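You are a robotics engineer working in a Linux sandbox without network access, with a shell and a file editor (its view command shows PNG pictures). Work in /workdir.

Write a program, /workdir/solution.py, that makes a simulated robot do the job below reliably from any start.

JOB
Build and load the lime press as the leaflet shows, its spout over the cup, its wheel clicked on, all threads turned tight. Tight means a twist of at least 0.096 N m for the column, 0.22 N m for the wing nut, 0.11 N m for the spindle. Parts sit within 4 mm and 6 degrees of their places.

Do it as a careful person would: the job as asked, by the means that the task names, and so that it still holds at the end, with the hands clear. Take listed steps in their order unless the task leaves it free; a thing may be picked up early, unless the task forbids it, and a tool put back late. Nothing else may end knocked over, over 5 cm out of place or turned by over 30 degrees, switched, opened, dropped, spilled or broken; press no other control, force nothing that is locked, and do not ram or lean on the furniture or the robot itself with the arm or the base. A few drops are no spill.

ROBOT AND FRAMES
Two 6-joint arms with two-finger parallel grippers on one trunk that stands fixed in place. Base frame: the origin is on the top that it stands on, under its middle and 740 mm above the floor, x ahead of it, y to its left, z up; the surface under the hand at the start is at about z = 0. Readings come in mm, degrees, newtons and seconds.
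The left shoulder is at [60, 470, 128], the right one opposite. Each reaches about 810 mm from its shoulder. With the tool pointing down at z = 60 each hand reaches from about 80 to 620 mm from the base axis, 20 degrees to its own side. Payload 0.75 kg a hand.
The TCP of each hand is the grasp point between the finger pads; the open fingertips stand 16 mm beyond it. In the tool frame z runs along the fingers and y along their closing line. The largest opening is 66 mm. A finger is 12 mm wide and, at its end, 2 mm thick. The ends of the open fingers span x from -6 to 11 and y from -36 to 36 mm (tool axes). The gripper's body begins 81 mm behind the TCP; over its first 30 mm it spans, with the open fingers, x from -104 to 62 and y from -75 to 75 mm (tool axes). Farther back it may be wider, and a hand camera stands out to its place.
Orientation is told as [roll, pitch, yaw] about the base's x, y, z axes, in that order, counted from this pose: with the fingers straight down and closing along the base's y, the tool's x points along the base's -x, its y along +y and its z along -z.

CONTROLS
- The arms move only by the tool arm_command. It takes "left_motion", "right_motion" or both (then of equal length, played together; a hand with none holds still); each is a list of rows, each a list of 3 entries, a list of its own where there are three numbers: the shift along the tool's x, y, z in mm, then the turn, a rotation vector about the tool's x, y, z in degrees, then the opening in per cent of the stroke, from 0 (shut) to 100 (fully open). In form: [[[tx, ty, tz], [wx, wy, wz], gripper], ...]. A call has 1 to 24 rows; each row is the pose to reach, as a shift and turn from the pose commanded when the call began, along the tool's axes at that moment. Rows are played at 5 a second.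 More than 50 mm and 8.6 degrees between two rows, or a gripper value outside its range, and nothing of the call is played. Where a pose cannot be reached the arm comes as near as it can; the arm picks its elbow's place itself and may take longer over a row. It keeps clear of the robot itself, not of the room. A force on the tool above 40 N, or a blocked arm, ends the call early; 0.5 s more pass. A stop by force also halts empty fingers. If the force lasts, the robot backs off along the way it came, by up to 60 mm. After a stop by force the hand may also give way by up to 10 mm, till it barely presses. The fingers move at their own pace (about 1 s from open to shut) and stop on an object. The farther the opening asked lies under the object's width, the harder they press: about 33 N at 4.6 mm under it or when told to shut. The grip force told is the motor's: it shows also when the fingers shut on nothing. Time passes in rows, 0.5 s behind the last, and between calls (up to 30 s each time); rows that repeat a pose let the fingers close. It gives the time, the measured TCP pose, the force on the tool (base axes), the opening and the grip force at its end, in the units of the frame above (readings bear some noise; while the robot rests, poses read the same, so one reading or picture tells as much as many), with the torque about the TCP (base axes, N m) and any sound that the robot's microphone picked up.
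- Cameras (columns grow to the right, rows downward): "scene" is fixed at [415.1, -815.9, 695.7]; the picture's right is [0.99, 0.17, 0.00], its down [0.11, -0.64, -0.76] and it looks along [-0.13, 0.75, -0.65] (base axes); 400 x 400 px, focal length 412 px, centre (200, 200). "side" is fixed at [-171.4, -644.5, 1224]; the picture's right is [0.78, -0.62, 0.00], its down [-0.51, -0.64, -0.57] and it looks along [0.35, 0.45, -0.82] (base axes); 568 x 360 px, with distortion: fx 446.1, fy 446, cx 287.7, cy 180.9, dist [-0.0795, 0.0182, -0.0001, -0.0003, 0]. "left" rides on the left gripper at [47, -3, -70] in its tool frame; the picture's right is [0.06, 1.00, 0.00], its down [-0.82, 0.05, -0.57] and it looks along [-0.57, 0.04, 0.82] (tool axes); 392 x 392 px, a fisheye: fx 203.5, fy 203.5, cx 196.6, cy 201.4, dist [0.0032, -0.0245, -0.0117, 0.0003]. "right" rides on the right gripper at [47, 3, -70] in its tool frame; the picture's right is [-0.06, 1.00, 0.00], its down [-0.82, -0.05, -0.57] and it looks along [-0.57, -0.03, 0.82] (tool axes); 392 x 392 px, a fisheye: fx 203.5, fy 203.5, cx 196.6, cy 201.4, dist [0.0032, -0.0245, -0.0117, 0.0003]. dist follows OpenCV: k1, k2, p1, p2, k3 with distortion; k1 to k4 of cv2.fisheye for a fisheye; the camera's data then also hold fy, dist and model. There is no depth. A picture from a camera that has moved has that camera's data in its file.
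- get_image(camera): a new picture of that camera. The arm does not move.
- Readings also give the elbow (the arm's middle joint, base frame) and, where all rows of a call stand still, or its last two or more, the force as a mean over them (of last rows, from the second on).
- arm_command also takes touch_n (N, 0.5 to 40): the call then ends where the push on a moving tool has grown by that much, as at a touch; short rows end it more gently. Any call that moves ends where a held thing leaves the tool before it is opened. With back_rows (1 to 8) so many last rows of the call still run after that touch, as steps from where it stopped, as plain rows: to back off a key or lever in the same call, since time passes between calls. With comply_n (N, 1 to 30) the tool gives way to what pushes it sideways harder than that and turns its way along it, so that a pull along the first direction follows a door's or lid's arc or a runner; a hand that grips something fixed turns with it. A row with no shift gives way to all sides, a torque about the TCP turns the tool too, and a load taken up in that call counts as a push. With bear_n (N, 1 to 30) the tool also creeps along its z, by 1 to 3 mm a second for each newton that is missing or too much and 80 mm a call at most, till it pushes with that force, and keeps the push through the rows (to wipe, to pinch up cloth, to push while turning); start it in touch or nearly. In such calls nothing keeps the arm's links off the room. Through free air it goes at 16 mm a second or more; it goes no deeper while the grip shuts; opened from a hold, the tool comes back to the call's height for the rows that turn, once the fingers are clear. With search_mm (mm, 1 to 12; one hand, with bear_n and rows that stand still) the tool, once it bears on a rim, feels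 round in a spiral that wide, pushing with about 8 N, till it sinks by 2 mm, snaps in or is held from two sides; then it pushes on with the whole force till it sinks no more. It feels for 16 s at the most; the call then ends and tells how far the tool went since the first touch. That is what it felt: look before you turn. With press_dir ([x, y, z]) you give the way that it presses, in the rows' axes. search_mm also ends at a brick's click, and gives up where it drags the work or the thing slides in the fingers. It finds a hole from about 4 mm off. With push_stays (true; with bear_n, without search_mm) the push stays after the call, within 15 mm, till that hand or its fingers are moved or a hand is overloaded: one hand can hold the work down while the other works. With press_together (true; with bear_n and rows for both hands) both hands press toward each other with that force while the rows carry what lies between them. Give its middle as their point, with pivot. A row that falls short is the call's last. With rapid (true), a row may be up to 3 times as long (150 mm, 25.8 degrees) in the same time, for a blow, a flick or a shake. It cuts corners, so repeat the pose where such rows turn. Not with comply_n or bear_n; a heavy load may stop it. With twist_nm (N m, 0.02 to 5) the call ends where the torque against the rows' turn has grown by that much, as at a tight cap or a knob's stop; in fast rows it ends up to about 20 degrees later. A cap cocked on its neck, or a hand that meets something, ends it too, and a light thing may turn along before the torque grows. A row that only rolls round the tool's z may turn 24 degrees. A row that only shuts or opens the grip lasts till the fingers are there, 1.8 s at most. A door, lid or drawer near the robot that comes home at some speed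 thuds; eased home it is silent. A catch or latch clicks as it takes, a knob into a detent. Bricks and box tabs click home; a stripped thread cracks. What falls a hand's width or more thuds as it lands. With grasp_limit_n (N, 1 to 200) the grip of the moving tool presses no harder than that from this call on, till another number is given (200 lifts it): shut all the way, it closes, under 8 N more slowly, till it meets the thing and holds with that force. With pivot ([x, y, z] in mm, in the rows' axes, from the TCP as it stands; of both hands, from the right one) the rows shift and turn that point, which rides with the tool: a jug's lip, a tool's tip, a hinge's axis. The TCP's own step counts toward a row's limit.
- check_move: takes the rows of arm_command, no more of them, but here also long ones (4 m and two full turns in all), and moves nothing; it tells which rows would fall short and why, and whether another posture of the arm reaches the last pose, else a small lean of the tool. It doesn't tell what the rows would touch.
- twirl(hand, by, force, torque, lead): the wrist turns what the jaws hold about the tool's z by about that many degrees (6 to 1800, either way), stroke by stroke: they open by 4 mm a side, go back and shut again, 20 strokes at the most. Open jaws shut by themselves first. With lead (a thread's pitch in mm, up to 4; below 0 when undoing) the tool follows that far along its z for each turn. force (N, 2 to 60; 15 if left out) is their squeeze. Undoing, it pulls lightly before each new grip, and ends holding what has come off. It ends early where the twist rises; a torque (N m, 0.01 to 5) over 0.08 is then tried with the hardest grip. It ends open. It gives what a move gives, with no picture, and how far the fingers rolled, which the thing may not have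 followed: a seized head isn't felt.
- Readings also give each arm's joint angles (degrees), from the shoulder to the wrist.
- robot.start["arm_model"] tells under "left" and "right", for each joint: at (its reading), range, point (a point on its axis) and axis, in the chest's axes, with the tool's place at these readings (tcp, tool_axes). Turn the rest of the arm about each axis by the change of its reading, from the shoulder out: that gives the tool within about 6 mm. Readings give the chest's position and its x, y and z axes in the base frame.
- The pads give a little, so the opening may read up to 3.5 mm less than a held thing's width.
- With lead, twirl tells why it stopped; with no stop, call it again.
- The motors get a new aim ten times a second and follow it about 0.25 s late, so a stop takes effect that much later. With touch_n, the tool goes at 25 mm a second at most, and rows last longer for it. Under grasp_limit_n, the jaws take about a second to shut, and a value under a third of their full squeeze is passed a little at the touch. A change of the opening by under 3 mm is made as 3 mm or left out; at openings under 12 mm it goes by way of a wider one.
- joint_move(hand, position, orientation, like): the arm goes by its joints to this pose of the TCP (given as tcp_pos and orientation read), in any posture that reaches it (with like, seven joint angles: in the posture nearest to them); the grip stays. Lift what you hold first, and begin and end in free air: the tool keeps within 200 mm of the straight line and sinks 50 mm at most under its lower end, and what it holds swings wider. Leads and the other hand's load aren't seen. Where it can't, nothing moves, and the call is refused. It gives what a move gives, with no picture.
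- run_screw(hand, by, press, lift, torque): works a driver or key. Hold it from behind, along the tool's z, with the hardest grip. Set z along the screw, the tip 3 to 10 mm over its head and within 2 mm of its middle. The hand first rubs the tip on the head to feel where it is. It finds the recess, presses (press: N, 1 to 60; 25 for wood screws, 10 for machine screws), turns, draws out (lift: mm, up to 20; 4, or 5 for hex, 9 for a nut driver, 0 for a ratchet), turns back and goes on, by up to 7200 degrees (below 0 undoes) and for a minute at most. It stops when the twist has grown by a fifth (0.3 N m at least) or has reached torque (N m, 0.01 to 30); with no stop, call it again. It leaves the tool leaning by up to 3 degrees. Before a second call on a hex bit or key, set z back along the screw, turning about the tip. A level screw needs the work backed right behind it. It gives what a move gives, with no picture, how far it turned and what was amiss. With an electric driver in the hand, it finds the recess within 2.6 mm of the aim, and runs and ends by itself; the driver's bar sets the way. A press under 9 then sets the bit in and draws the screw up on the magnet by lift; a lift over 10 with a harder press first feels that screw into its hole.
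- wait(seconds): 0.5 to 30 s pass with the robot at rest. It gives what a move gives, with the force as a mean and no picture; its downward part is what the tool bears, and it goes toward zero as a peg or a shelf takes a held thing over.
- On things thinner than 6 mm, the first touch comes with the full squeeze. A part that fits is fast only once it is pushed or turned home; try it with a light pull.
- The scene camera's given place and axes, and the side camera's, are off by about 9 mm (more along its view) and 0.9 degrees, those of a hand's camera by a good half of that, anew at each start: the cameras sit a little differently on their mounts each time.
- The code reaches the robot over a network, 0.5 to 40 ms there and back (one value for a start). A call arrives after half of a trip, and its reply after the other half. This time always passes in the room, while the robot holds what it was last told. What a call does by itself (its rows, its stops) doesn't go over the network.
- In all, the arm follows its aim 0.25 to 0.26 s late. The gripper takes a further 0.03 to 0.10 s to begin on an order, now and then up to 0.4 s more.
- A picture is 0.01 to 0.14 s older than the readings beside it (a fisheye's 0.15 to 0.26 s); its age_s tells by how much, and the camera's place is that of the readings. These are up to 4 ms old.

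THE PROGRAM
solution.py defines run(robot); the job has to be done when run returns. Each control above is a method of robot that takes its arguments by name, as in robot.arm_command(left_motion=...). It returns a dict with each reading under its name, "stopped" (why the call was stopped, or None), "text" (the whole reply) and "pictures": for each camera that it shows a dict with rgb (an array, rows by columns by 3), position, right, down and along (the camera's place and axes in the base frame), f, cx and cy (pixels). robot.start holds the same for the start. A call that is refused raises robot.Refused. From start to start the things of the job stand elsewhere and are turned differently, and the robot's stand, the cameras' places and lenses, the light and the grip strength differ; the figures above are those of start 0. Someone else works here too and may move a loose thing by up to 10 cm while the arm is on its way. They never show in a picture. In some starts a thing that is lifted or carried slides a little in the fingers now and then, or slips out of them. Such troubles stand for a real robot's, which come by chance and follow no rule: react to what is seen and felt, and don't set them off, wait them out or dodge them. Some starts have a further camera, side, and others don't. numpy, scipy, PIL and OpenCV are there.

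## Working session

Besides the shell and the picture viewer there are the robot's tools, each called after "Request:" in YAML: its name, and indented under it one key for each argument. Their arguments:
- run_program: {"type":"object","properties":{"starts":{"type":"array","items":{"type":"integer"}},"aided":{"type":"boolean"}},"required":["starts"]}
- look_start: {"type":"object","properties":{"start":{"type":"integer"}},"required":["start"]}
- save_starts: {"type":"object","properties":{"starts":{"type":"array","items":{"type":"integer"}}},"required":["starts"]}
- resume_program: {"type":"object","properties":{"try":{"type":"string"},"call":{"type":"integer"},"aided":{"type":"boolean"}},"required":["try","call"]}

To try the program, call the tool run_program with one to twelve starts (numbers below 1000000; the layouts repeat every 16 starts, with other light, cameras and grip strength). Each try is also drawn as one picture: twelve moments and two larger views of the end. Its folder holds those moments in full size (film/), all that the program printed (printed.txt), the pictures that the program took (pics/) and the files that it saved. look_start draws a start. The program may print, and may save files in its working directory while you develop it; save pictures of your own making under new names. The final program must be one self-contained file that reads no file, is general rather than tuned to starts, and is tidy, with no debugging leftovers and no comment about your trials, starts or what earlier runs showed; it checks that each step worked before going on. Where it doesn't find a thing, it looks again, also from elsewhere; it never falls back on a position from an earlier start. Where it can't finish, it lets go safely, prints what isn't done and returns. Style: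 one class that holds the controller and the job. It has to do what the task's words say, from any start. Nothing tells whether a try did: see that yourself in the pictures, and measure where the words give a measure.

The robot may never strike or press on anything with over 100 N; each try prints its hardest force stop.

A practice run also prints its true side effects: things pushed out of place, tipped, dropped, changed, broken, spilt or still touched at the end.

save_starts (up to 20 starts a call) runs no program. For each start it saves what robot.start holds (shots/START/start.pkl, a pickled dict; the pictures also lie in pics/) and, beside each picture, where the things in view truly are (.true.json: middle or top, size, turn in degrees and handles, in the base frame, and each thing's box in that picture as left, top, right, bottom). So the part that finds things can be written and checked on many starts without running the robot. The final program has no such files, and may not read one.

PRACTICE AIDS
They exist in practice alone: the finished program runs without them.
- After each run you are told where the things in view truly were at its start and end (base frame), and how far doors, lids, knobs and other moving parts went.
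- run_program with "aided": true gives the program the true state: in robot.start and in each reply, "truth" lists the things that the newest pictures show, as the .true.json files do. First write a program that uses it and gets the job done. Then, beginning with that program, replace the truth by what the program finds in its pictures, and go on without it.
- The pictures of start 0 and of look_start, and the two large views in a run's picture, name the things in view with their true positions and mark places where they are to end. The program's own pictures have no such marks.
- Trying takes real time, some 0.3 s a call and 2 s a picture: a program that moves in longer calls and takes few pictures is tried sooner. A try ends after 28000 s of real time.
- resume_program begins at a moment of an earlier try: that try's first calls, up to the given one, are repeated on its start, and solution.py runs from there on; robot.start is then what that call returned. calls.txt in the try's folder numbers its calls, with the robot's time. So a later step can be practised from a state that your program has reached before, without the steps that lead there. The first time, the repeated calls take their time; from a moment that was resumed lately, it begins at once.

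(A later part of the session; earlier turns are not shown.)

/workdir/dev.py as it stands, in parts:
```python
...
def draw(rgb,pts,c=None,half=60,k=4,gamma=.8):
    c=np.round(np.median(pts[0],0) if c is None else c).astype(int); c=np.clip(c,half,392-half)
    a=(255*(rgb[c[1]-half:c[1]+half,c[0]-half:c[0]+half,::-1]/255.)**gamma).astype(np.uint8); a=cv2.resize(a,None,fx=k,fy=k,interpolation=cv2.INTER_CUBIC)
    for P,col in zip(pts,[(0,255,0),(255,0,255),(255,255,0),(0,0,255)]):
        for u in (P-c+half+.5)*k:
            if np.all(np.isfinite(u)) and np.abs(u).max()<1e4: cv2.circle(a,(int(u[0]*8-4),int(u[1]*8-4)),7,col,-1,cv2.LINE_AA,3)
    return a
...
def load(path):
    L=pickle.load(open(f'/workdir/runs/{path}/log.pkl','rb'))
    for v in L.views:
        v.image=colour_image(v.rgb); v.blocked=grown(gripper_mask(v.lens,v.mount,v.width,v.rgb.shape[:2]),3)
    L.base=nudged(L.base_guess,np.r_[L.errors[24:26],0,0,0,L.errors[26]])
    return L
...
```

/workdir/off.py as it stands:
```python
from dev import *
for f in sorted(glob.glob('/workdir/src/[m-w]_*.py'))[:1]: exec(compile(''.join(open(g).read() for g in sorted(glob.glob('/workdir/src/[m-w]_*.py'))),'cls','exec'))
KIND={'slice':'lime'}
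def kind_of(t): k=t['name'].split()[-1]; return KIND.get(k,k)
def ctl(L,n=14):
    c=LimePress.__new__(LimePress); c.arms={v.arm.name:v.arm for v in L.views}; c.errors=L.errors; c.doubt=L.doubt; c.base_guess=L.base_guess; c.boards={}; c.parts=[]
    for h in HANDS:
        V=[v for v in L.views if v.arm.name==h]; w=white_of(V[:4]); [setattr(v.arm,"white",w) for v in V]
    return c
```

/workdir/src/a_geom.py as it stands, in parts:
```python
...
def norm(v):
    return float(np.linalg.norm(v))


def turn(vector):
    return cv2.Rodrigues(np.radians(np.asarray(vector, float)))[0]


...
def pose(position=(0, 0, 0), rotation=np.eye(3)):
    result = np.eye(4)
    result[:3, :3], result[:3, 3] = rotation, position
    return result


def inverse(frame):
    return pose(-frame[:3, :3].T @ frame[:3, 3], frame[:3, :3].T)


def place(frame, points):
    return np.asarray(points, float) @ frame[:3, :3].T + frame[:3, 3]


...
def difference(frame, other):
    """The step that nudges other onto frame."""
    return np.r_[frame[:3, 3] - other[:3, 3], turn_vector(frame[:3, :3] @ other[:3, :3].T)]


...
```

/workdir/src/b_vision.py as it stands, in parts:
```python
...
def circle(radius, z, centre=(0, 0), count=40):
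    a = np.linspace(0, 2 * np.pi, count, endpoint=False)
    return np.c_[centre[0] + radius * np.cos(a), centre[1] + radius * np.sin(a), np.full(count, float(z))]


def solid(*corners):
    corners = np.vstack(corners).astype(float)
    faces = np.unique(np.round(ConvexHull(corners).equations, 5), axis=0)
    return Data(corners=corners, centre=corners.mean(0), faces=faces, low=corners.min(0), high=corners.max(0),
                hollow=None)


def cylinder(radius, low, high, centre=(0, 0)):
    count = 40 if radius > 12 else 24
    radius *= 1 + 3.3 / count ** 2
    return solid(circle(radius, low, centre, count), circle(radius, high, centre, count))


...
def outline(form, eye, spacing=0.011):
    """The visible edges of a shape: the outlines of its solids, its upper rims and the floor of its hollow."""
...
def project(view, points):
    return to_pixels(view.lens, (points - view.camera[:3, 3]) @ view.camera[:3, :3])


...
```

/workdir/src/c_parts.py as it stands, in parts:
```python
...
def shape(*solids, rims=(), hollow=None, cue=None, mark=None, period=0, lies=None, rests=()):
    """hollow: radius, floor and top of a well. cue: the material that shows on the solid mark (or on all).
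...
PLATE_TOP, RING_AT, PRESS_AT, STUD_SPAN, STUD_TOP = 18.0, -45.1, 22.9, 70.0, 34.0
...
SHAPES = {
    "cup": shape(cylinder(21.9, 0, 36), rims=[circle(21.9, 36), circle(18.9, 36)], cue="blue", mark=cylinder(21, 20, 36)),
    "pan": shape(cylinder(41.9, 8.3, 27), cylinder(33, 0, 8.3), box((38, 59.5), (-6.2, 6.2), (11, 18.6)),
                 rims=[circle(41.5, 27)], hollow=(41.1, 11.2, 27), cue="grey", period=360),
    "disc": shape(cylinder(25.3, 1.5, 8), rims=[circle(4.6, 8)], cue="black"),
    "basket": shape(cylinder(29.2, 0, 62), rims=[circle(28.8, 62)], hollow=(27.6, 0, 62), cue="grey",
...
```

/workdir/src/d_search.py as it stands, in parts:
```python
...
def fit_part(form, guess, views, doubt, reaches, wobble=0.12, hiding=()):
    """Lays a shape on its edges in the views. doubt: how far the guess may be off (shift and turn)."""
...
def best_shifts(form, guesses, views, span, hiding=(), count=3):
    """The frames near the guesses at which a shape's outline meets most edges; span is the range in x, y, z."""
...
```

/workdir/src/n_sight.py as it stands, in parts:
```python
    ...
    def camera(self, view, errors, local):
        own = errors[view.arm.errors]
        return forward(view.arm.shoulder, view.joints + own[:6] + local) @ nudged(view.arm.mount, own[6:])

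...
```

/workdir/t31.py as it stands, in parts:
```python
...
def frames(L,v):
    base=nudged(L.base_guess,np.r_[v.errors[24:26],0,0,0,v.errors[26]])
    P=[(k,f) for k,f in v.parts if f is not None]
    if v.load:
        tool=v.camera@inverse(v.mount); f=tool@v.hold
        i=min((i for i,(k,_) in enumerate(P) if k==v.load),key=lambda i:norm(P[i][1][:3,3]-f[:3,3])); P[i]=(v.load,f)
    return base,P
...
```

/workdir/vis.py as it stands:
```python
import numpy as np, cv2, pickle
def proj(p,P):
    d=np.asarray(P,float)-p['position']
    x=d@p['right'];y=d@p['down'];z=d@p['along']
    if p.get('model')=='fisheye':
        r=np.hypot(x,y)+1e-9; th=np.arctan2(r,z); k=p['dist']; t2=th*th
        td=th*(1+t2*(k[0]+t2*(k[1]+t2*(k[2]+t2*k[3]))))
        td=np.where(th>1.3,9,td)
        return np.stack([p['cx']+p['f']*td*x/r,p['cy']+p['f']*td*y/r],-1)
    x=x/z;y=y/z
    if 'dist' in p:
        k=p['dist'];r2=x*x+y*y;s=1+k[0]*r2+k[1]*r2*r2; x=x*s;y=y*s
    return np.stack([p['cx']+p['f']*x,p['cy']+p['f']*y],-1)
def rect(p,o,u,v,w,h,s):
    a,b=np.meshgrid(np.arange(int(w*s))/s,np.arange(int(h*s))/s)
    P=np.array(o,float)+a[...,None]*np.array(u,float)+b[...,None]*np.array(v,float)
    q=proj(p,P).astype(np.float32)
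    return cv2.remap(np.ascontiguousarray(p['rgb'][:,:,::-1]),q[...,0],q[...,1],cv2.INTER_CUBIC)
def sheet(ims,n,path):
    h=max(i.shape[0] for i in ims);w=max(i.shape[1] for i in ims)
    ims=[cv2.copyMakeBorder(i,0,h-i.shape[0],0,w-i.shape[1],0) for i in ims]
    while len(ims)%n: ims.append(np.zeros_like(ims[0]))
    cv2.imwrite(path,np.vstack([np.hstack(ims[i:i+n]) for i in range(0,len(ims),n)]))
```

```bash
cd /workdir; cat t23.py; cat truthlib.py; ls runs | tail -30; ls shots
```

```text
from off import *
import json
LimePress.allowed=lambda *a:True
ROLL=int(sys.argv.pop(1))
def true_nuts(s):
    seen={}
    for f in glob.glob(f'shots/{s}/pics/*.true.json'):
        d=json.load(open(f)); T=d['things'] if isinstance(d,dict) else d
        for t in T:
            if 'nut' in t['name']: seen[tuple(t['centre'])]=t
    out=[]
    for t in seen.values():
        R=turn(Z*t['yaw'])@turn(X*t['tilt'])@turn(Z*(18*ROLL if t['tilt']>80 else 0)); t['centre'][2]+=0.6*(t['tilt']>80); out.append(pose(np.array(t['centre'])-R@SHAPES['nut'].middle,R))
    return out
for s in map(int,sys.argv[1:]):
    try: L=load(f'008_start{s}' if s<12 else f'024_start{s}')
    except Exception as e: print(s,e); continue
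    c=ctl(L); c.started=True; c.busy=None; c.reply={'left_grip_width':66,'right_grip_width':66}
    for a in c.arms.values(): a.load=None
    c.take_stock([c.aligned(v) for v in L.views[:14]]); out=[]
    for p,fr in zip([p for p in c.parts if p.kind=='nut'],true_nuts(s)): p.frame=fr
    for f,p,st in c.steps():
        if p.kind=='nut':
            t=time.time(); goal=moved(c.goal(st),Z*st.release)
            pl=c.plan(p,[goal@x for x in c.turns_of(p)],st.entry+12-st.release)
            if pl is None:
                def grasp(part,plan,views): out.append('RELAY(%s %s %d)'%(plan.grip.lean,plan.grip.width,plan.cost))
                def put(arm,goal): p.frame=goal; out.append(str(goal[:3,3].round()))
                c.grasp,c.put_down=grasp,put
                try: c.lay_anew(p,[Data(arm=c.nearest_arm(p.frame[:3,3]))],[goal@x for x in c.turns_of(p)],st.entry+12-st.release)
                except Trouble as e: out.append(str(e))
                pl=c.plan(p,[goal@x for x in c.turns_of(p)],st.entry+12-st.release)
            out.append('%s:%s'%(p.kind[:4],pl and '%s%d/%d w%d'%(pl.arm.name[0],pl.grip.lean,pl.cost,pl.grip.width))+('(%.0fs)'%(time.time()-t) if time.time()-t>4 else ''))
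        c.seat(p,c.goal(st))
    print(s,' '.join(out),flush=True)
import json,glob
def truth(s):
    T={}
    for f in glob.glob(f'/workdir/shots/{s%16}/pics/*.true.json'):
        for t in json.load(open(f))['things']: T[(t['name'],tuple(t['centre']))]=t
    return sorted(T.values(),key=lambda t:t['name'])
022_start5
023_start5
023_start9
024_start0
024_start1
024_start11
024_start13
024_start14
024_start2
024_start3
024_start7
024_start9
025_start0
026_start5
027_start5
028_start5
029_start0
029_start1
029_start10
029_start14
029_start3
029_start4
030_start0
030_start1
030_start10
030_start12
030_start14
030_start3
030_start4
030_start5
0
1
10
11
12
13
14
15
2
3
4
5
6
7
8
9
```

```bash
cd /workdir; cp -r src src_030; cat > t32.py <<'EOF'
from dev import *
from t31f import frames
def top_of(barframe,P,cols):
    solids=list(SHAPES['crossbar'].solids)+[cylinder(3.9,12,28.5,(x,0)) for x in (-70,70)]
    rims=[SHAPES['crossbar'].rims[0]]
    if cols: solids+=[cylinder(9.6,-60,0,(x,0)) for x in (-70,70)]
    hid=[]
    for k,f in P:
        loc=inverse(barframe)@f
        if k in('washer','nut','spindle') and abs(loc[1,3])<6 and -8<loc[2,3]<24 and f is not LOAD[0]:
            at=np.array([round(loc[0,3]/70)*70,0,12 if k=='washer' else loc[2,3]])
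            solids+=[solid(b.corners+at) for b in SHAPES[k].solids[:1 if k=='nut' else 3]]
        elif k not in('crossbar','column'): hid.append((f,SHAPES[k].solids))
    return shape(*solids,rims=rims),hid
LOAD=[None]
if __name__=='__main__':
  for s in sys.argv[1:]:
    L=load('030_start'+s)
    for i,v in enumerate(L.views):
        if v.tag!='sight_site': continue
        base,P=frames(L,v); bar=[f for k,f in P if k=='crossbar'][0]
        if bar[2,3]<150 or v.load=='crossbar': continue
        nom=base@pose([PRESS_AT,0,156.5],turn(Z*90))
        if nom[:3,0]@bar[:3,0]<0: nom=nom@pose(rotation=turn(Z*180))
        LOAD[0]=None
        if v.load: LOAD[0]=min((f for k,f in P if k==v.load),key=lambda f:norm(f[:3,3]-v.camera[:3,3]))
        out=[]
        for cols in (0,1):
            form,hid=top_of(bar,P,cols); t=time.time()
            fits=[fit_part(form,f,[v],(1.5,1.5,0.8,.2,.2,1),(3,2.5,2),hiding=hid) for f in best_shifts(form,[nom],[v],(7.5,7.5,0),hid,3)]
            fits.sort(key=lambda r:-r.support); b=fits[0]
            rival=max([r.support for r in fits if norm((r.frame-b.frame)[:3,3])>2],default=0)
            out.append('%.2f/%.2f n%d %s sd%s %.1fs'%(b.support,rival,b.count,difference(b.frame,nom)[[0,1,2,5]].round(1),np.sqrt(np.diag(b.doubt))[:2].round(1),time.time()-t))
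        print(s,i,v.arm.name[0],v.load or '-',*out)
EOF
sed -n '1,8p' t31.py > t31f.py; python3 t32.py 12 5
```

```text
12 88 r washer 0.67/0.53 n282 [-0.9 -1.2  0.3 -0.1] sd[0.1 0.1] 0.1s 0.64/0.51 n294 [-0.9 -1.2  0.3 -0.1] sd[0.1 0.1] 0.1s
12 94 r washer 0.75/0.42 n64 [-0.7  1.  -0.3 -0.1] sd[0.3 0.2] 0.0s 0.75/0.38 n64 [-0.7  1.  -0.3 -0.1] sd[0.3 0.2] 0.1s
12 114 r nut 0.66/0.42 n127 [-0.5  0.1 -0.8 -0.3] sd[0.6 0.1] 0.1s 0.57/0.34 n177 [-0.5  1.3 -0.8 -0.1] sd[0.6 0.1] 0.1s
12 118 r nut 0.78/0.65 n313 [-0.9  0.8  0.4 -0.3] sd[0.2 0.1] 0.1s 0.75/0.58 n358 [-0.5  1.   0.3 -0.3] sd[0.2 0.1] 0.1s
12 119 l - 0.68/0.45 n334 [-1.3 -1.4  0.8 -0.2] sd[0.1 0.2] 0.1s 0.67/0.47 n342 [-1.3 -1.4  0.8 -0.2] sd[0.1 0.2] 0.1s
12 120 l - 0.63/0.39 n164 [-0.6 -1.7 -0.8 -0.3] sd[0.4 0.1] 0.1s 0.63/0.37 n179 [-0.5 -1.6 -0.9 -0.3] sd[0.4 0.1] 0.1s
12 121 l - 0.61/0.39 n162 [-0.5 -1.2 -0.7 -0.4] sd[0.4 0.2] 0.1s 0.57/0.36 n177 [-0.6 -1.1 -0.6 -0.4] sd[0.4 0.2] 0.1s
12 122 l - 0.63/0.40 n177 [-0.8 -0.9 -0.3 -0.2] sd[0.4 0.1] 0.1s 0.62/0.38 n192 [-0.8 -0.9 -0.3 -0.2] sd[0.4 0.1] 0.1s
12 123 l - 0.70/0.44 n178 [-1.1 -0.7  0.  -0.3] sd[0.4 0.1] 0.1s 0.67/0.41 n194 [-1.1 -0.7 -0.  -0.3] sd[0.4 0.1] 0.1s
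12 124 l - 0.68/0.45 n185 [-0.9 -0.1 -0.1  0. ] sd[0.4 0.1] 0.1s 0.65/0.42 n200 [-0.9 -0.1 -0.1  0.1] sd[0.4 0.1] 0.1s
12 125 l - 0.68/0.45 n168 [-0.7 -0.4 -0.3 -0. ] sd[0.4 0.1] 0.1s 0.66/0.43 n184 [-0.8 -0.4 -0.2 -0. ] sd[0.4 0.1] 0.1s
12 132 r nut 0.76/0.49 n178 [-0.8  1.8 -0.7 -0.2] sd[0.2 0.4] 0.0s 0.68/0.46 n231 [-0.4  0.7  0.1 -0.1] sd[0.2 0.4] 0.1s
12 133 r - 0.54/0.43 n207 [-0.4  1.  -0.2 -0.1] sd[0.2 0.2] 0.1s 0.54/0.43 n229 [-0.2  0.9 -0.2 -0.3] sd[0.2 0.2] 0.1s
12 134 r - 0.66/0.64 n379 [-0.2  5.1 -1.  -0.3] sd[0.1 0.1] 0.1s 0.64/0.63 n390 [-0.2  5.1 -1.  -0.3] sd[0.1 0.1] 0.1s
12 135 r - 0.64/0.53 n385 [-0.4  3.2 -0.  -0.4] sd[0.1 0.2] 0.1s 0.63/0.52 n395 [-0.4  3.1 -0.  -0.4] sd[0.1 0.2] 0.1s
12 136 r - 0.67/0.65 n407 [-0.4  5.  -1.  -0.1] sd[0.1 0.1] 0.1s 0.66/0.63 n418 [-0.4  5.  -1.  -0.1] sd[0.1 0.1] 0.1s
12 137 r - 0.72/0.69 n399 [-0.4  4.9 -1.1 -0.2] sd[0.1 0.1] 0.1s 0.70/0.69 n409 [-0.4  4.9 -1.1 -0.2] sd[0.1 0.1] 0.1s
12 138 r - 0.69/0.69 n411 [-0.5  1.9  0.3 -0.2] sd[0.1 0.1] 0.1s 0.68/0.68 n419 [-0.5  1.9  0.3 -0.2] sd[0.1 0.1] 0.1s
12 139 r - 0.67/0.61 n401 [-0.6  5.3 -1.  -0.2] sd[0.1 0.1] 0.1s 0.64/0.60 n414 [-0.6  5.3 -1.  -0.2] sd[0.1 0.1] 0.1s
12 143 r spindle 0.78/0.51 n125 [ 0.6  0.6 -0.  -0.6] sd[0.2 0.2] 0.1s 0.73/0.53 n134 [ 0.7  0.5  0.1 -0.5] sd[0.2 0.2] 0.1s
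12 144 r spindle 0.71/0.45 n129 [ 0.3  0.7  0.1 -0.5] sd[0.2 0.2] 0.1s 0.69/0.41 n138 [ 0.3  0.6  0.2 -0.4] sd[0.2 0.2] 0.1s
12 145 r - 0.69/0.49 n360 [-0.1  1.7  0.7  0. ] sd[0.1 0.1] 0.1s 0.69/0.49 n360 [-0.1  1.7  0.7  0. ] sd[0.1 0.1] 0.1s
12 146 r - 0.64/0.38 n388 [-0.1  2.   0.9 -0.1] sd[0.1 0.1] 0.1s 0.64/0.37 n398 [-0.1  2.   0.9 -0.1] sd[0.1 0.1] 0.1s
12 147 r - 0.63/0.37 n389 [0.1 1.7 0.8 0.1] sd[0.1 0.1] 0.1s 0.62/0.37 n398 [0.1 1.7 0.8 0.1] sd[0.1 0.1] 0.1s
12 148 r - 0.64/0.46 n369 [-0.1  1.4  1.1 -0. ] sd[0.1 0.1] 0.1s 0.64/0.45 n378 [-0.1  1.4  1.1 -0. ] sd[0.1 0.1] 0.1s
12 152 r wheel 0.65/0.46 n180 [ 0.6  0.9 -0.9 -0.7] sd[0.3 0.2] 0.1s 0.65/0.46 n180 [ 0.6  0.9 -0.9 -0.7] sd[0.3 0.2] 0.1s
12 153 r wheel 0.59/0.51 n204 [ 0.4  0.9 -0.5 -0.6] sd[0.2 0.2] 0.1s 0.59/0.51 n204 [ 0.4  0.9 -0.5 -0.6] sd[0.2 0.2] 0.1s
12 157 r wheel 0.66/0.48 n202 [ 0.5  1.1  0.1 -0.4] sd[0.2 0.2] 0.1s 0.66/0.48 n202 [ 0.5  1.1  0.1 -0.4] sd[0.2 0.2] 0.1s
12 158 r - 0.58/0.45 n206 [ 0.5  1.4 -0.1 -0.1] sd[0.2 0.2] 0.1s 0.58/0.45 n206 [ 0.5  1.4 -0.1 -0.1] sd[0.2 0.2] 0.1s
5 87 r washer 0.60/0.51 n299 [ 0.6 -1.3  0.7  0.1] sd[0.2 0.1] 0.0s 0.57/0.48 n323 [ 0.6 -1.3  0.7  0.1] sd[0.2 0.1] 0.1s
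5 93 r washer 0.59/0.52 n66 [ 1.1  1.2 -0.4  0.1] sd[0.4 0.2] 0.0s 0.59/0.52 n66 [ 1.2  1.2 -0.4  0.1] sd[0.4 0.2] 0.0s
5 99 r nut 0.76/0.39 n132 [ 1.2  0.8 -0.6 -0.3] sd[0.5 0.2] 0.1s 0.63/0.35 n159 [ 1.2  0.8 -0.7 -0.3] sd[0.5 0.2] 0.1s
5 100 l - 0.56/0.50 n356 [ 0.4 -3.1 -0.5 -0.1] sd[0.1 0.2] 0.1s 0.56/0.50 n363 [ 0.4 -3.2 -0.5 -0.1] sd[0.1 0.2] 0.1s
5 101 l - 0.55/0.34 n280 [ 0.9 -1.2  0.9  0.1] sd[0.1 0.1] 0.1s 0.49/0.31 n317 [ 0.9 -1.2  0.9  0.1] sd[0.1 0.1] 0.1s
5 102 l - 0.59/0.39 n291 [ 0.5 -0.9  1.3  0.4] sd[0.1 0.1] 0.1s 0.54/0.35 n328 [ 0.6 -0.9  1.2  0.4] sd[0.1 0.1] 0.1s
5 103 l - 0.56/0.41 n287 [ 0.9 -1.2  0.5  0. ] sd[0.2 0.1] 0.1s 0.51/0.36 n323 [ 0.9 -1.2  0.5  0. ] sd[0.2 0.1] 0.1s
5 104 l - 0.58/0.42 n273 [ 0.9 -1.3  0.2  0. ] sd[0.2 0.1] 0.1s 0.53/0.36 n313 [ 0.9 -1.3  0.3  0. ] sd[0.2 0.1] 0.1s
5 105 l - 0.60/0.43 n269 [ 0.8 -1.1  0.1  0.1] sd[0.2 0.1] 0.1s 0.53/0.39 n309 [ 0.7 -1.1  0.2  0.1] sd[0.2 0.1] 0.1s
5 106 l - 0.62/0.44 n260 [ 1.  -0.7  0.4 -0.2] sd[0.2 0.1] 0.1s 0.56/0.39 n300 [ 0.9 -0.7  0.4 -0.2] sd[0.2 0.1] 0.1s
5 110 r nut 0.63/0.46 n154 [ 0.5  1.5  0.2 -0.2] sd[0.2 0.3] 0.1s 0.60/0.44 n172 [ 0.4  1.5  0.2 -0.2] sd[0.2 0.3] 0.1s
5 111 r - 0.51/0.41 n163 [ 0.7  0.6  0.2 -1. ] sd[0.4 0.1] 0.1s 0.49/0.40 n170 [ 0.7  0.6  0.1 -1.1] sd[0.4 0.1] 0.1s
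5 112 r - 0.53/0.36 n172 [-2.5  1.1  0.7  0.8] sd[0.5 0.1] 0.1s 0.47/0.33 n186 [-2.5  1.1  0.7  0.8] sd[0.5 0.1] 0.1s
5 113 r - 0.55/0.43 n173 [-2.7  1.3  1.   0.7] sd[0.5 0.1] 0.1s 0.52/0.39 n186 [-2.7  1.3  1.   0.7] sd[0.5 0.1] 0.1s
5 114 r - 0.53/0.31 n189 [-1.8  1.7  0.6  0. ] sd[0.4 0.1] 0.1s 0.48/0.28 n204 [-1.7  1.7  0.7  0. ] sd[0.4 0.1] 0.1s
5 115 r - 0.45/0.32 n193 [-1.1  1.5  0.1 -0.3] sd[0.6 0.1] 0.1s 0.41/0.31 n208 [-1.2  1.5  0.  -0.2] sd[0.6 0.1] 0.1s
5 116 r - 0.47/0.26 n196 [-1.4  2.2 -0.3 -0.2] sd[0.4 0.1] 0.1s 0.47/0.26 n211 [-1.4  2.2 -0.2 -0.2] sd[0.4 0.1] 0.1s
5 117 r - 0.57/0.36 n185 [-2.1  1.5  0.3  0.2] sd[0.4 0.1] 0.1s 0.55/0.34 n198 [-2.   1.5  0.4  0.2] sd[0.4 0.1] 0.1s
5 121 r spindle 0.68/0.58 n277 [ 0.8  0.8 -0.   0. ] sd[0.2 0.2] 0.1s 0.67/0.58 n298 [0.8 0.8 0.  0. ] sd[0.2 0.2] 0.1s
5 122 l - 0.62/0.39 n322 [ 1.   0.1  0.1 -0.6] sd[0.2 0.1] 0.1s 0.61/0.36 n340 [ 1.   0.1  0.1 -0.6] sd[0.2 0.1] 0.1s
5 123 l - 0.68/0.37 n402 [ 0.2  0.3  0.8 -0.2] sd[0.1 0.1] 0.1s 0.65/0.37 n424 [ 0.3  0.3  0.7 -0.2] sd[0.1 0.1] 0.1s
5 124 l - 0.72/0.36 n378 [ 0.3  0.2  0.7 -0. ] sd[0.1 0.1] 0.1s 0.69/0.36 n399 [ 0.3  0.2  0.7 -0.1] sd[0.1 0.1] 0.1s
5 125 l - 0.70/0.36 n406 [ 0.4 -0.1  0.8 -0. ] sd[0.1 0.1] 0.1s 0.68/0.35 n428 [ 0.4 -0.1  0.8 -0.1] sd[0.1 0.1] 0.1s
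5 126 l - 0.64/0.33 n386 [ 0.4 -0.1  0.8 -0.1] sd[0.1 0.1] 0.1s 0.62/0.32 n407 [ 0.4 -0.1  0.7 -0.1] sd[0.1 0.1] 0.1s
5 130 r wheel 0.57/0.41 n253 [ 0.6  0.5  0.4 -0.3] sd[0.2 0.2] 0.1s 0.59/0.44 n265 [ 0.6  0.5  0.4 -0.4] sd[0.2 0.2] 0.1s
5 131 l - 0.49/0.38 n204 [-0.   0.2  0.5  0.2] sd[0.2 0.2] 0.1s 0.47/0.37 n208 [-0.   0.2  0.5  0.2] sd[0.2 0.2] 0.1s
```

```bash
cd /workdir; cat > t33.py <<'EOF'
from t32 import *
ims=[]
for s,i in [a.split(':') for a in sys.argv[1:]]:
    L=load('030_start'+s); v=L.views[int(i)]
    base,P=frames(L,v); bar=[f for k,f in P if k=='crossbar'][0]
    nom=base@pose([PRESS_AT,0,156.5],turn(Z*90))
    if nom[:3,0]@bar[:3,0]<0: nom=nom@pose(rotation=turn(Z*180))
    LOAD[0]=None
    if v.load: LOAD[0]=min((f for k,f in P if k==v.load),key=lambda f:norm(f[:3,3]-v.camera[:3,3]))
    form,hid=top_of(bar,P,0)
    fits=[fit_part(form,f,[v],(1.5,1.5,0.8,.2,.2,1),(3,2.5,2),hiding=hid) for f in best_shifts(form,[nom],[v],(7.5,7.5,0),hid,3)]
    fits.sort(key=lambda r:-r.support); b=fits[0]
    o=lambda fr:project(v,place(fr,outline(form,place(inverse(fr),v.camera[:3,3]),0.02)[:,0]))
    ims.append(draw(v.rgb,[o(b.frame),o(nom)],np.array([196,170]),150,2))
cv2.imwrite('v/s.png',np.vstack([np.hstack(ims[:2]),np.hstack(ims[2:])]))
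EOF
python3 t33.py 12:134 12:138 5:100 5:113
```

```text
(no output)
```

View /workdir/v/s.png

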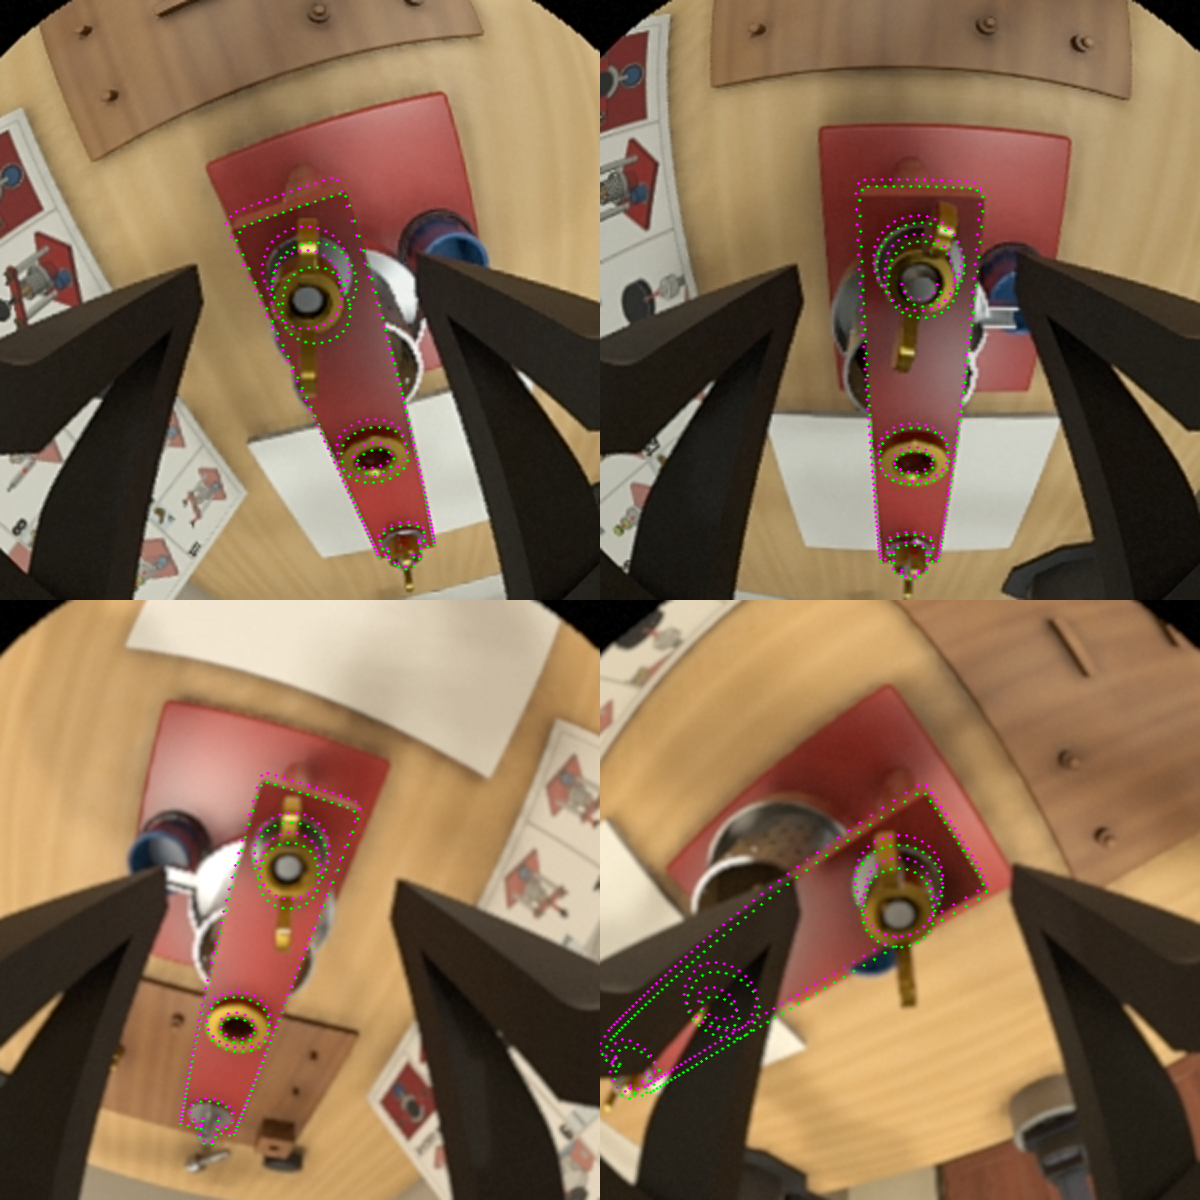

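```bash
cd /workdir; python3 - <<'EOF'
s=open('t32.py').read()
s=s.replace("rims=[SHAPES['crossbar'].rims[0]]","rims=[circle(6.7,18),circle(11.9,18),np.array([[-88,-15,12],[88,-15,12],[88,15,12],[-88,15,12.]]),*(circle(3.6,28.5,(x,0)) for x in (-70,70))]")
s=s.replace("""SHAPES[k].solids[:1 if k=='nut' else 3]]""","""SHAPES[k].solids[:1 if k=='nut' else 3]]
            rims+=[r+at for r in dict(washer=[circle(11,3)],nut=[circle(7.8,9.6),circle(4.2,9.6)],spindle=[circle(14,66),circle(5.6,78)])[k]]""")
s=s.replace("for cols in (0,1):","for cols in (0,):")
open('t32.py','w').write(s)
EOF
python3 t32.py 12 5 1 | awk '{printf "%s | ", $0; if (NR%2==0) print ""}' | sed 's/ 0\.[0-9]s//g'
```

```text
12 88 r washer 0.71/0.54 n379 [-0.9 -1.2  0.4 -0.1] sd[0.1 0.1] | 12 94 r washer 0.71/0.44 n129 [-0.9 -0.7 -0.1 -0.1] sd[0.2 0.1] | 
12 114 r nut 0.66/0.41 n178 [-0.1  0.4 -1.4 -0.3] sd[0.6 0.1] | 12 118 r nut 0.73/0.70 n444 [-0.7  0.9  0.1 -0.6] sd[0.2 0.1] | 
12 119 l - 0.66/0.41 n440 [-1.3 -1.2  0.8 -0.2] sd[0.1 0.2] | 12 120 l - 0.55/0.36 n275 [-1.8 -0.7  1.  -0.8] sd[0.4 0.1] | 
12 121 l - 0.57/0.34 n270 [-0.7 -0.7 -0.2 -0.3] sd[0.3 0.1] | 12 122 l - 0.56/0.34 n296 [-1.2 -0.3  0.2 -0.4] sd[0.3 0.1] | 
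12 123 l - 0.56/0.37 n291 [-1.5 -0.3  0.5 -0.5] sd[0.4 0.1] | 12 124 l - 0.56/0.38 n290 [-1.3  0.3  0.5 -0.1] sd[0.4 0.1] | 
12 125 l - 0.53/0.35 n278 [-1.1 -0.1  0.3 -0.2] sd[0.4 0.1] | 12 132 r nut 0.72/0.44 n280 [-0.8  1.9 -0.8 -0.2] sd[0.2 0.3] | 
12 133 r - 0.57/0.45 n338 [-0.3  1.1 -0.  -0.1] sd[0.2 0.1] | 12 134 r - 0.66/0.65 n681 [-0.2  5.  -0.9 -0.4] sd[0.1 0.1] | 
12 135 r - 0.70/0.59 n653 [-0.4  2.3  0.1 -0.3] sd[0.1 0.1] | 12 136 r - 0.71/0.67 n669 [-0.5  2.2  0.2 -0.1] sd[0.1 0.1] | 
12 137 r - 0.71/0.62 n608 [-0.4  2.2  0.3 -0.2] sd[0.1 0.1] | 12 138 r - 0.70/0.65 n569 [-0.5  1.9  0.5 -0.2] sd[0.1 0.1] | 
12 139 r - 0.62/0.57 n572 [-0.4  1.9  0.6 -0.1] sd[0.1 0.1] | 12 143 r spindle 0.81/0.58 n203 [ 0.6  0.8 -0.  -0.4] sd[0.2 0.2] | 
12 144 r spindle 0.74/0.57 n199 [ 0.3  0.9  0.1 -0.3] sd[0.2 0.2] | 12 145 r - 0.62/0.40 n556 [ 0.1  1.4  1.3 -0.1] sd[0.1 0.1] | 
12 146 r - 0.61/0.33 n654 [-0.   1.8  1.  -0.1] sd[0.1 0.1] | 12 147 r - 0.59/0.35 n582 [ 0.1  1.5  0.8 -0. ] sd[0.1 0.1] | 
12 148 r - 0.59/0.41 n559 [-0.   1.2  1.4 -0.1] sd[0.1 0.1] | 12 152 r wheel 0.63/0.45 n279 [-0.   1.  -0.5 -0.3] sd[0.2 0.2] | 
12 153 r wheel 0.59/0.46 n322 [-0.1  0.7 -0.4 -0.2] sd[0.2 0.2] | 12 157 r wheel 0.68/0.49 n308 [ 0.2  1.   0.1 -0.2] sd[0.2 0.2] | 
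12 158 r - 0.63/0.47 n297 [ 0.1  1.4 -0.1 -0.1] sd[0.1 0.2] | 5 87 r washer 0.58/0.56 n406 [ 0.6 -1.4  0.6 -0. ] sd[0.1 0.1] | 
5 93 r washer 0.49/0.45 n119 [ 1.  -0.5 -0.2  0. ] sd[0.3 0.2] | 5 99 r nut 0.56/0.39 n192 [ 1.1  0.7 -0.6 -0.3] sd[0.5 0.2] | 
5 100 l - 0.51/0.32 n482 [ 0.2 -0.8  0.9 -0.1] sd[0.1 0.1] | 5 101 l - 0.44/0.32 n457 [ 0.9 -1.2  1.1  0.2] sd[0.1 0.1] | 
5 102 l - 0.45/0.31 n476 [ 0.5 -0.9  1.3  0.4] sd[0.1 0.1] | 5 103 l - 0.46/0.33 n467 [ 0.9 -1.3  0.4 -0.1] sd[0.1 0.1] | 
5 104 l - 0.48/0.32 n459 [ 0.9 -1.3  0.2 -0. ] sd[0.2 0.1] | 5 105 l - 0.45/0.32 n430 [ 0.8 -1.1  0.1  0.1] sd[0.2 0.1] | 
5 106 l - 0.47/0.35 n412 [ 1.  -0.7  0.3 -0.2] sd[0.2 0.1] | 5 110 r nut 0.52/0.47 n221 [ 0.1  0.3  0.8 -0.4] sd[0.2 0.3] | 
5 111 r - 0.52/0.36 n266 [ 0.7  0.4  0.3 -1.1] sd[0.3 0.1] | 5 112 r - 0.54/0.30 n285 [-0.8  0.7  1.3  0.3] sd[0.5 0.1] | 
5 113 r - 0.50/0.35 n290 [-1.1  0.9  0.8  0.4] sd[0.5 0.1] | 5 114 r - 0.44/0.30 n317 [-2.2  0.9  0.8  1.2] sd[0.5 0.1] | 
5 115 r - 0.46/0.27 n319 [ 0.1  0.6  1.  -0.5] sd[0.4 0.1] | 5 116 r - 0.44/0.26 n314 [-0.6  0.6  1.4  0.1] sd[0.4 0.1] | 
5 117 r - 0.45/0.33 n298 [-2.1  1.4  0.4  0.2] sd[0.4 0.1] | 5 121 r spindle 0.64/0.53 n419 [ 1.   0.7 -0.1 -0.1] sd[0.2 0.2] | 
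5 122 l - 0.57/0.33 n489 [ 0.4  0.1  0.5 -0.2] sd[0.2 0.1] | 5 123 l - 0.61/0.30 n616 [ 0.2  0.2  1.  -0.2] sd[0.1 0.1] | 
5 124 l - 0.62/0.31 n565 [ 0.3  0.2  0.8 -0. ] sd[0.1 0.1] | 5 125 l - 0.60/0.29 n632 [ 0.3 -0.1  1.  -0. ] sd[0.1 0.1] | 
5 126 l - 0.57/0.28 n584 [ 0.3 -0.1  0.8 -0. ] sd[0.1 0.1] | 5 130 r wheel 0.55/0.39 n392 [ 0.5  0.3  0.5 -0.3] sd[0.1 0.2] | 
5 131 l - 0.47/0.41 n311 [-0.2  0.2  0.8  0.1] sd[0.2 0.2] | 1 91 r washer 0.64/0.55 n415 [ 1.2 -1.2  0.1 -0.2] sd[0.1 0.1] | 
1 97 r washer 0.50/0.22 n119 [ 1.1 -0.3 -0.  -0.1] sd[0.4 0.2] | 1 106 r nut 0.62/0.41 n500 [ 1.4 -1.9 -0.5  0.1] sd[0.2 0.1] | 
1 107 l - 0.59/0.43 n571 [ 1.  -0.3  0.5 -0.1] sd[0.1 0.1] | 1 108 l - 0.55/0.38 n637 [ 0.7 -0.6  0.5 -0.1] sd[0.1 0.1] | 
1 109 l - 0.57/0.41 n619 [ 0.8 -0.3  0.6  0. ] sd[0.1 0.1] | 1 110 l - 0.56/0.38 n611 [ 0.5 -0.3  0.6  0.2] sd[0.1 0.1] | 
1 111 l - 0.53/0.36 n611 [ 0.7 -0.3  0.6  0.1] sd[0.1 0.1] | 1 112 l - 0.53/0.40 n629 [ 1.3 -0.1  0.6  0.3] sd[0.1 0.1] | 
1 113 l - 0.53/0.35 n565 [1.3 0.1 0.4 0.3] sd[0.1 0.1] | 1 125 r nut 0.66/0.38 n198 [0.7 0.7 0.1 0. ] sd[0.4 0.1] | 
1 126 r - 0.56/0.34 n312 [ 0.7  0.8  0.6 -0.7] sd[0.2 0.2] | 1 127 r - 0.53/0.36 n319 [ 0.5  1.   0.7 -0.6] sd[0.2 0.1] | 
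1 128 r - 0.57/0.34 n331 [ 0.5  0.7  0.7 -0.2] sd[0.2 0.1] | 1 129 r - 0.57/0.34 n352 [ 0.3  0.9  0.8 -0.3] sd[0.2 0.1] | 
1 130 r - 0.66/0.38 n388 [ 0.5  1.   0.9 -0.1] sd[0.1 0.1] | 1 131 r - 0.59/0.36 n364 [ 0.3  1.2  0.7 -0.1] sd[0.2 0.1] | 
1 132 r - 0.66/0.39 n358 [ 0.4  0.8  1.  -0.2] sd[0.1 0.1] | 1 136 r spindle 0.60/0.35 n403 [-4.5  3.3  0.2  0.3] sd[0.4 0.2] | 
1 137 r - 0.59/0.37 n610 [0.2 0.6 0.9 0.3] sd[0.1 0.1] | 1 153 l spindle 0.51/0.40 n480 [0.  0.5 0.3 0.2] sd[0.2 0.2] | 
1 154 r - 0.59/0.38 n627 [0.5 0.3 0.8 0.2] sd[0.1 0.1] | 1 155 r - 0.58/0.36 n601 [ 0.5  0.6  0.5 -0.2] sd[0.1 0.1] | 
1 156 r - 0.64/0.36 n635 [ 0.6  0.5  0.5 -0.1] sd[0.1 0.1] | 1 157 r - 0.63/0.38 n596 [ 0.7  0.4  0.7 -0.1] sd[0.1 0.1] | 
1 158 r - 0.63/0.39 n575 [ 0.7  0.3  0.9 -0.2] sd[0.1 0.1] | 1 164 r wheel 0.57/0.38 n457 [ 0.7  0.2 -0.2 -0. ] sd[0.1 0.1] | 
1 165 r - 0.63/0.41 n356 [ 0.8  0.4 -0.3 -0.2] sd[0.2 0.2] | 
```

```bash
cd /workdir; python3 -c "
import cv2,numpy as np
a=cv2.imread('start0/pics/000_scene.png'); b=cv2.imread('start0/pics/000_side.png'); print(a.shape,b.shape)
h=700; f=lambda x:cv2.resize(x,(int(x.shape[1]*h/x.shape[0]),h),interpolation=cv2.INTER_CUBIC)
cv2.imwrite('v/s.png',np.hstack([f(a),f(b)]))"; grep -h "TRUE pan\|inspect pan" runs/029_start*/printed.txt runs/030_start*/printed.txt | cut -c1-90 | paste - - | cut -c1-150
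```

```text
(400, 400, 3) (360, 568, 3)
  inspect pan 0.71 0.72 [ 0.4  0.5  0.2 -0.5 -0.5 -1. ] [23.3  0.5 52.2]	TRUE pan ([13.0, 1.0, 66.0], -91.0, 0) [([306.0, -30.0, 30.0], -90.0, 0)]
  inspect pan 0.63 0.60 [ 1.1  1.4 -0.2 -0.  -0.5 -3.4] [24.   1.4 51.8]	TRUE pan ([13.0, 2.0, 66.0], -93.0, 0) [([356.0, -30.0, 30.0], -90.0, 0)]
  inspect pan 0.72 0.70 [-0.1 -0.1  0.4 -0.3 -0.4 -7.1] [22.8 -0.1 52.4]	  inspect pan 0.62 0.61 [ 1.1 -0.8  0.5  0.4 -0.7  1.1] [24.1 -0.8 52.5]
TRUE pan ([14.0, 0.0, 66.0], -89.0, 0) [([356.0, -80.0, 30.0], -90.0, 0)]	  inspect pan 0.70 0.70 [ 0.9 -0.8  0.6 -0.3 -0.5 -0.2] [23.8 -0.8 52.6]
TRUE pan ([14.0, -1.0, 66.0], -90.0, 0) [([356.0, -80.0, 30.0], -90.0, 0)]	  inspect pan 0.50 0.51 [ 1.2  0.   0.3 -0.8 -0.7 -0.2] [24.1  0.  52.3]
TRUE pan ([14.0, 0.0, 66.0], -91.0, 0) [([356.0, 20.0, 30.0], -90.0, 0)]	  inspect pan 0.63 0.63 [ 0.2 -1.6  0.4 -0.5 -0.4 -0.9] [23.1 -1.6 52.4]
TRUE pan ([15.0, 0.0, 66.0], -89.0, 0) [([355.0, 70.0, 30.0], -90.0, 0)]	  inspect pan 0.70 0.73 [ 0.9  1.1  0.1 -0.3 -0.7 -2.6] [23.8  1.1 52.1]
TRUE pan ([14.0, 1.0, 66.0], -93.0, 0) [([306.0, -30.0, 30.0], -90.0, 0)]	  inspect pan 0.63 0.63 [ 0.8  1.4  0.1 -0.4 -1.   0.5] [23.7  1.4 52.1]
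TRUE pan ([13.0, 1.0, 66.0], -90.0, 0) [([356.0, -30.0, 30.0], -90.0, 0)]	  inspect pan 0.69 0.66 [  0.7  -0.8   0.1  -0.4  -0.7 -12. ] [23.6 -0.7 52.
  inspect pan 0.58 0.57 [ 0.7 -0.8  1.   0.  -0.8  1. ] [23.6 -0.8 53. ]	TRUE pan ([14.0, 0.0, 66.0], -89.0, 0) [([356.0, -80.0, 30.0], -90.0, 0)]
  inspect pan 0.55 0.57 [-0.8  0.6  1.2  0.3 -0.7 -0.4] [22.1  0.6 53.2]	TRUE pan ([13.0, 1.0, 66.0], -89.0, 0) [([306.0, -30.0, 30.0], -90.0, 0)]
  inspect pan 0.72 0.73 [ 0.4  0.3  0.6 -0.3 -0.6  0.5] [23.3  0.3 52.6]	TRUE pan ([13.0, 1.0, 66.0], -90.0, 0) [([356.0, -80.0, 30.0], -90.0, 0)]
  inspect pan 0.47 0.51 [ 0.3  1.2  1.2 -0.3 -0.2 -0.1] [23.2  1.2 53.2]	TRUE pan ([14.0, 1.0, 66.0], -91.0, 0) [([356.0, 20.0, 30.0], -90.0, 0)]
  inspect pan 0.61 0.59 [ 0.3 -1.   0.9 -0.1 -0.7 -0.7] [23.3 -1.  52.9]	TRUE pan ([15.0, 0.0, 66.0], -89.0, 0) [([355.0, 70.0, 30.0], -90.0, 0)]
  inspect pan 0.47 0.50 [ 0.7 -1.1 -0.5  0.8 -0.6 -3.9] [23.6 -1.1 51.5]	TRUE pan ([14.0, 0.0, 66.0], -91.0, 0) [([355.0, 20.0, 30.0], -90.0, 0)]
```

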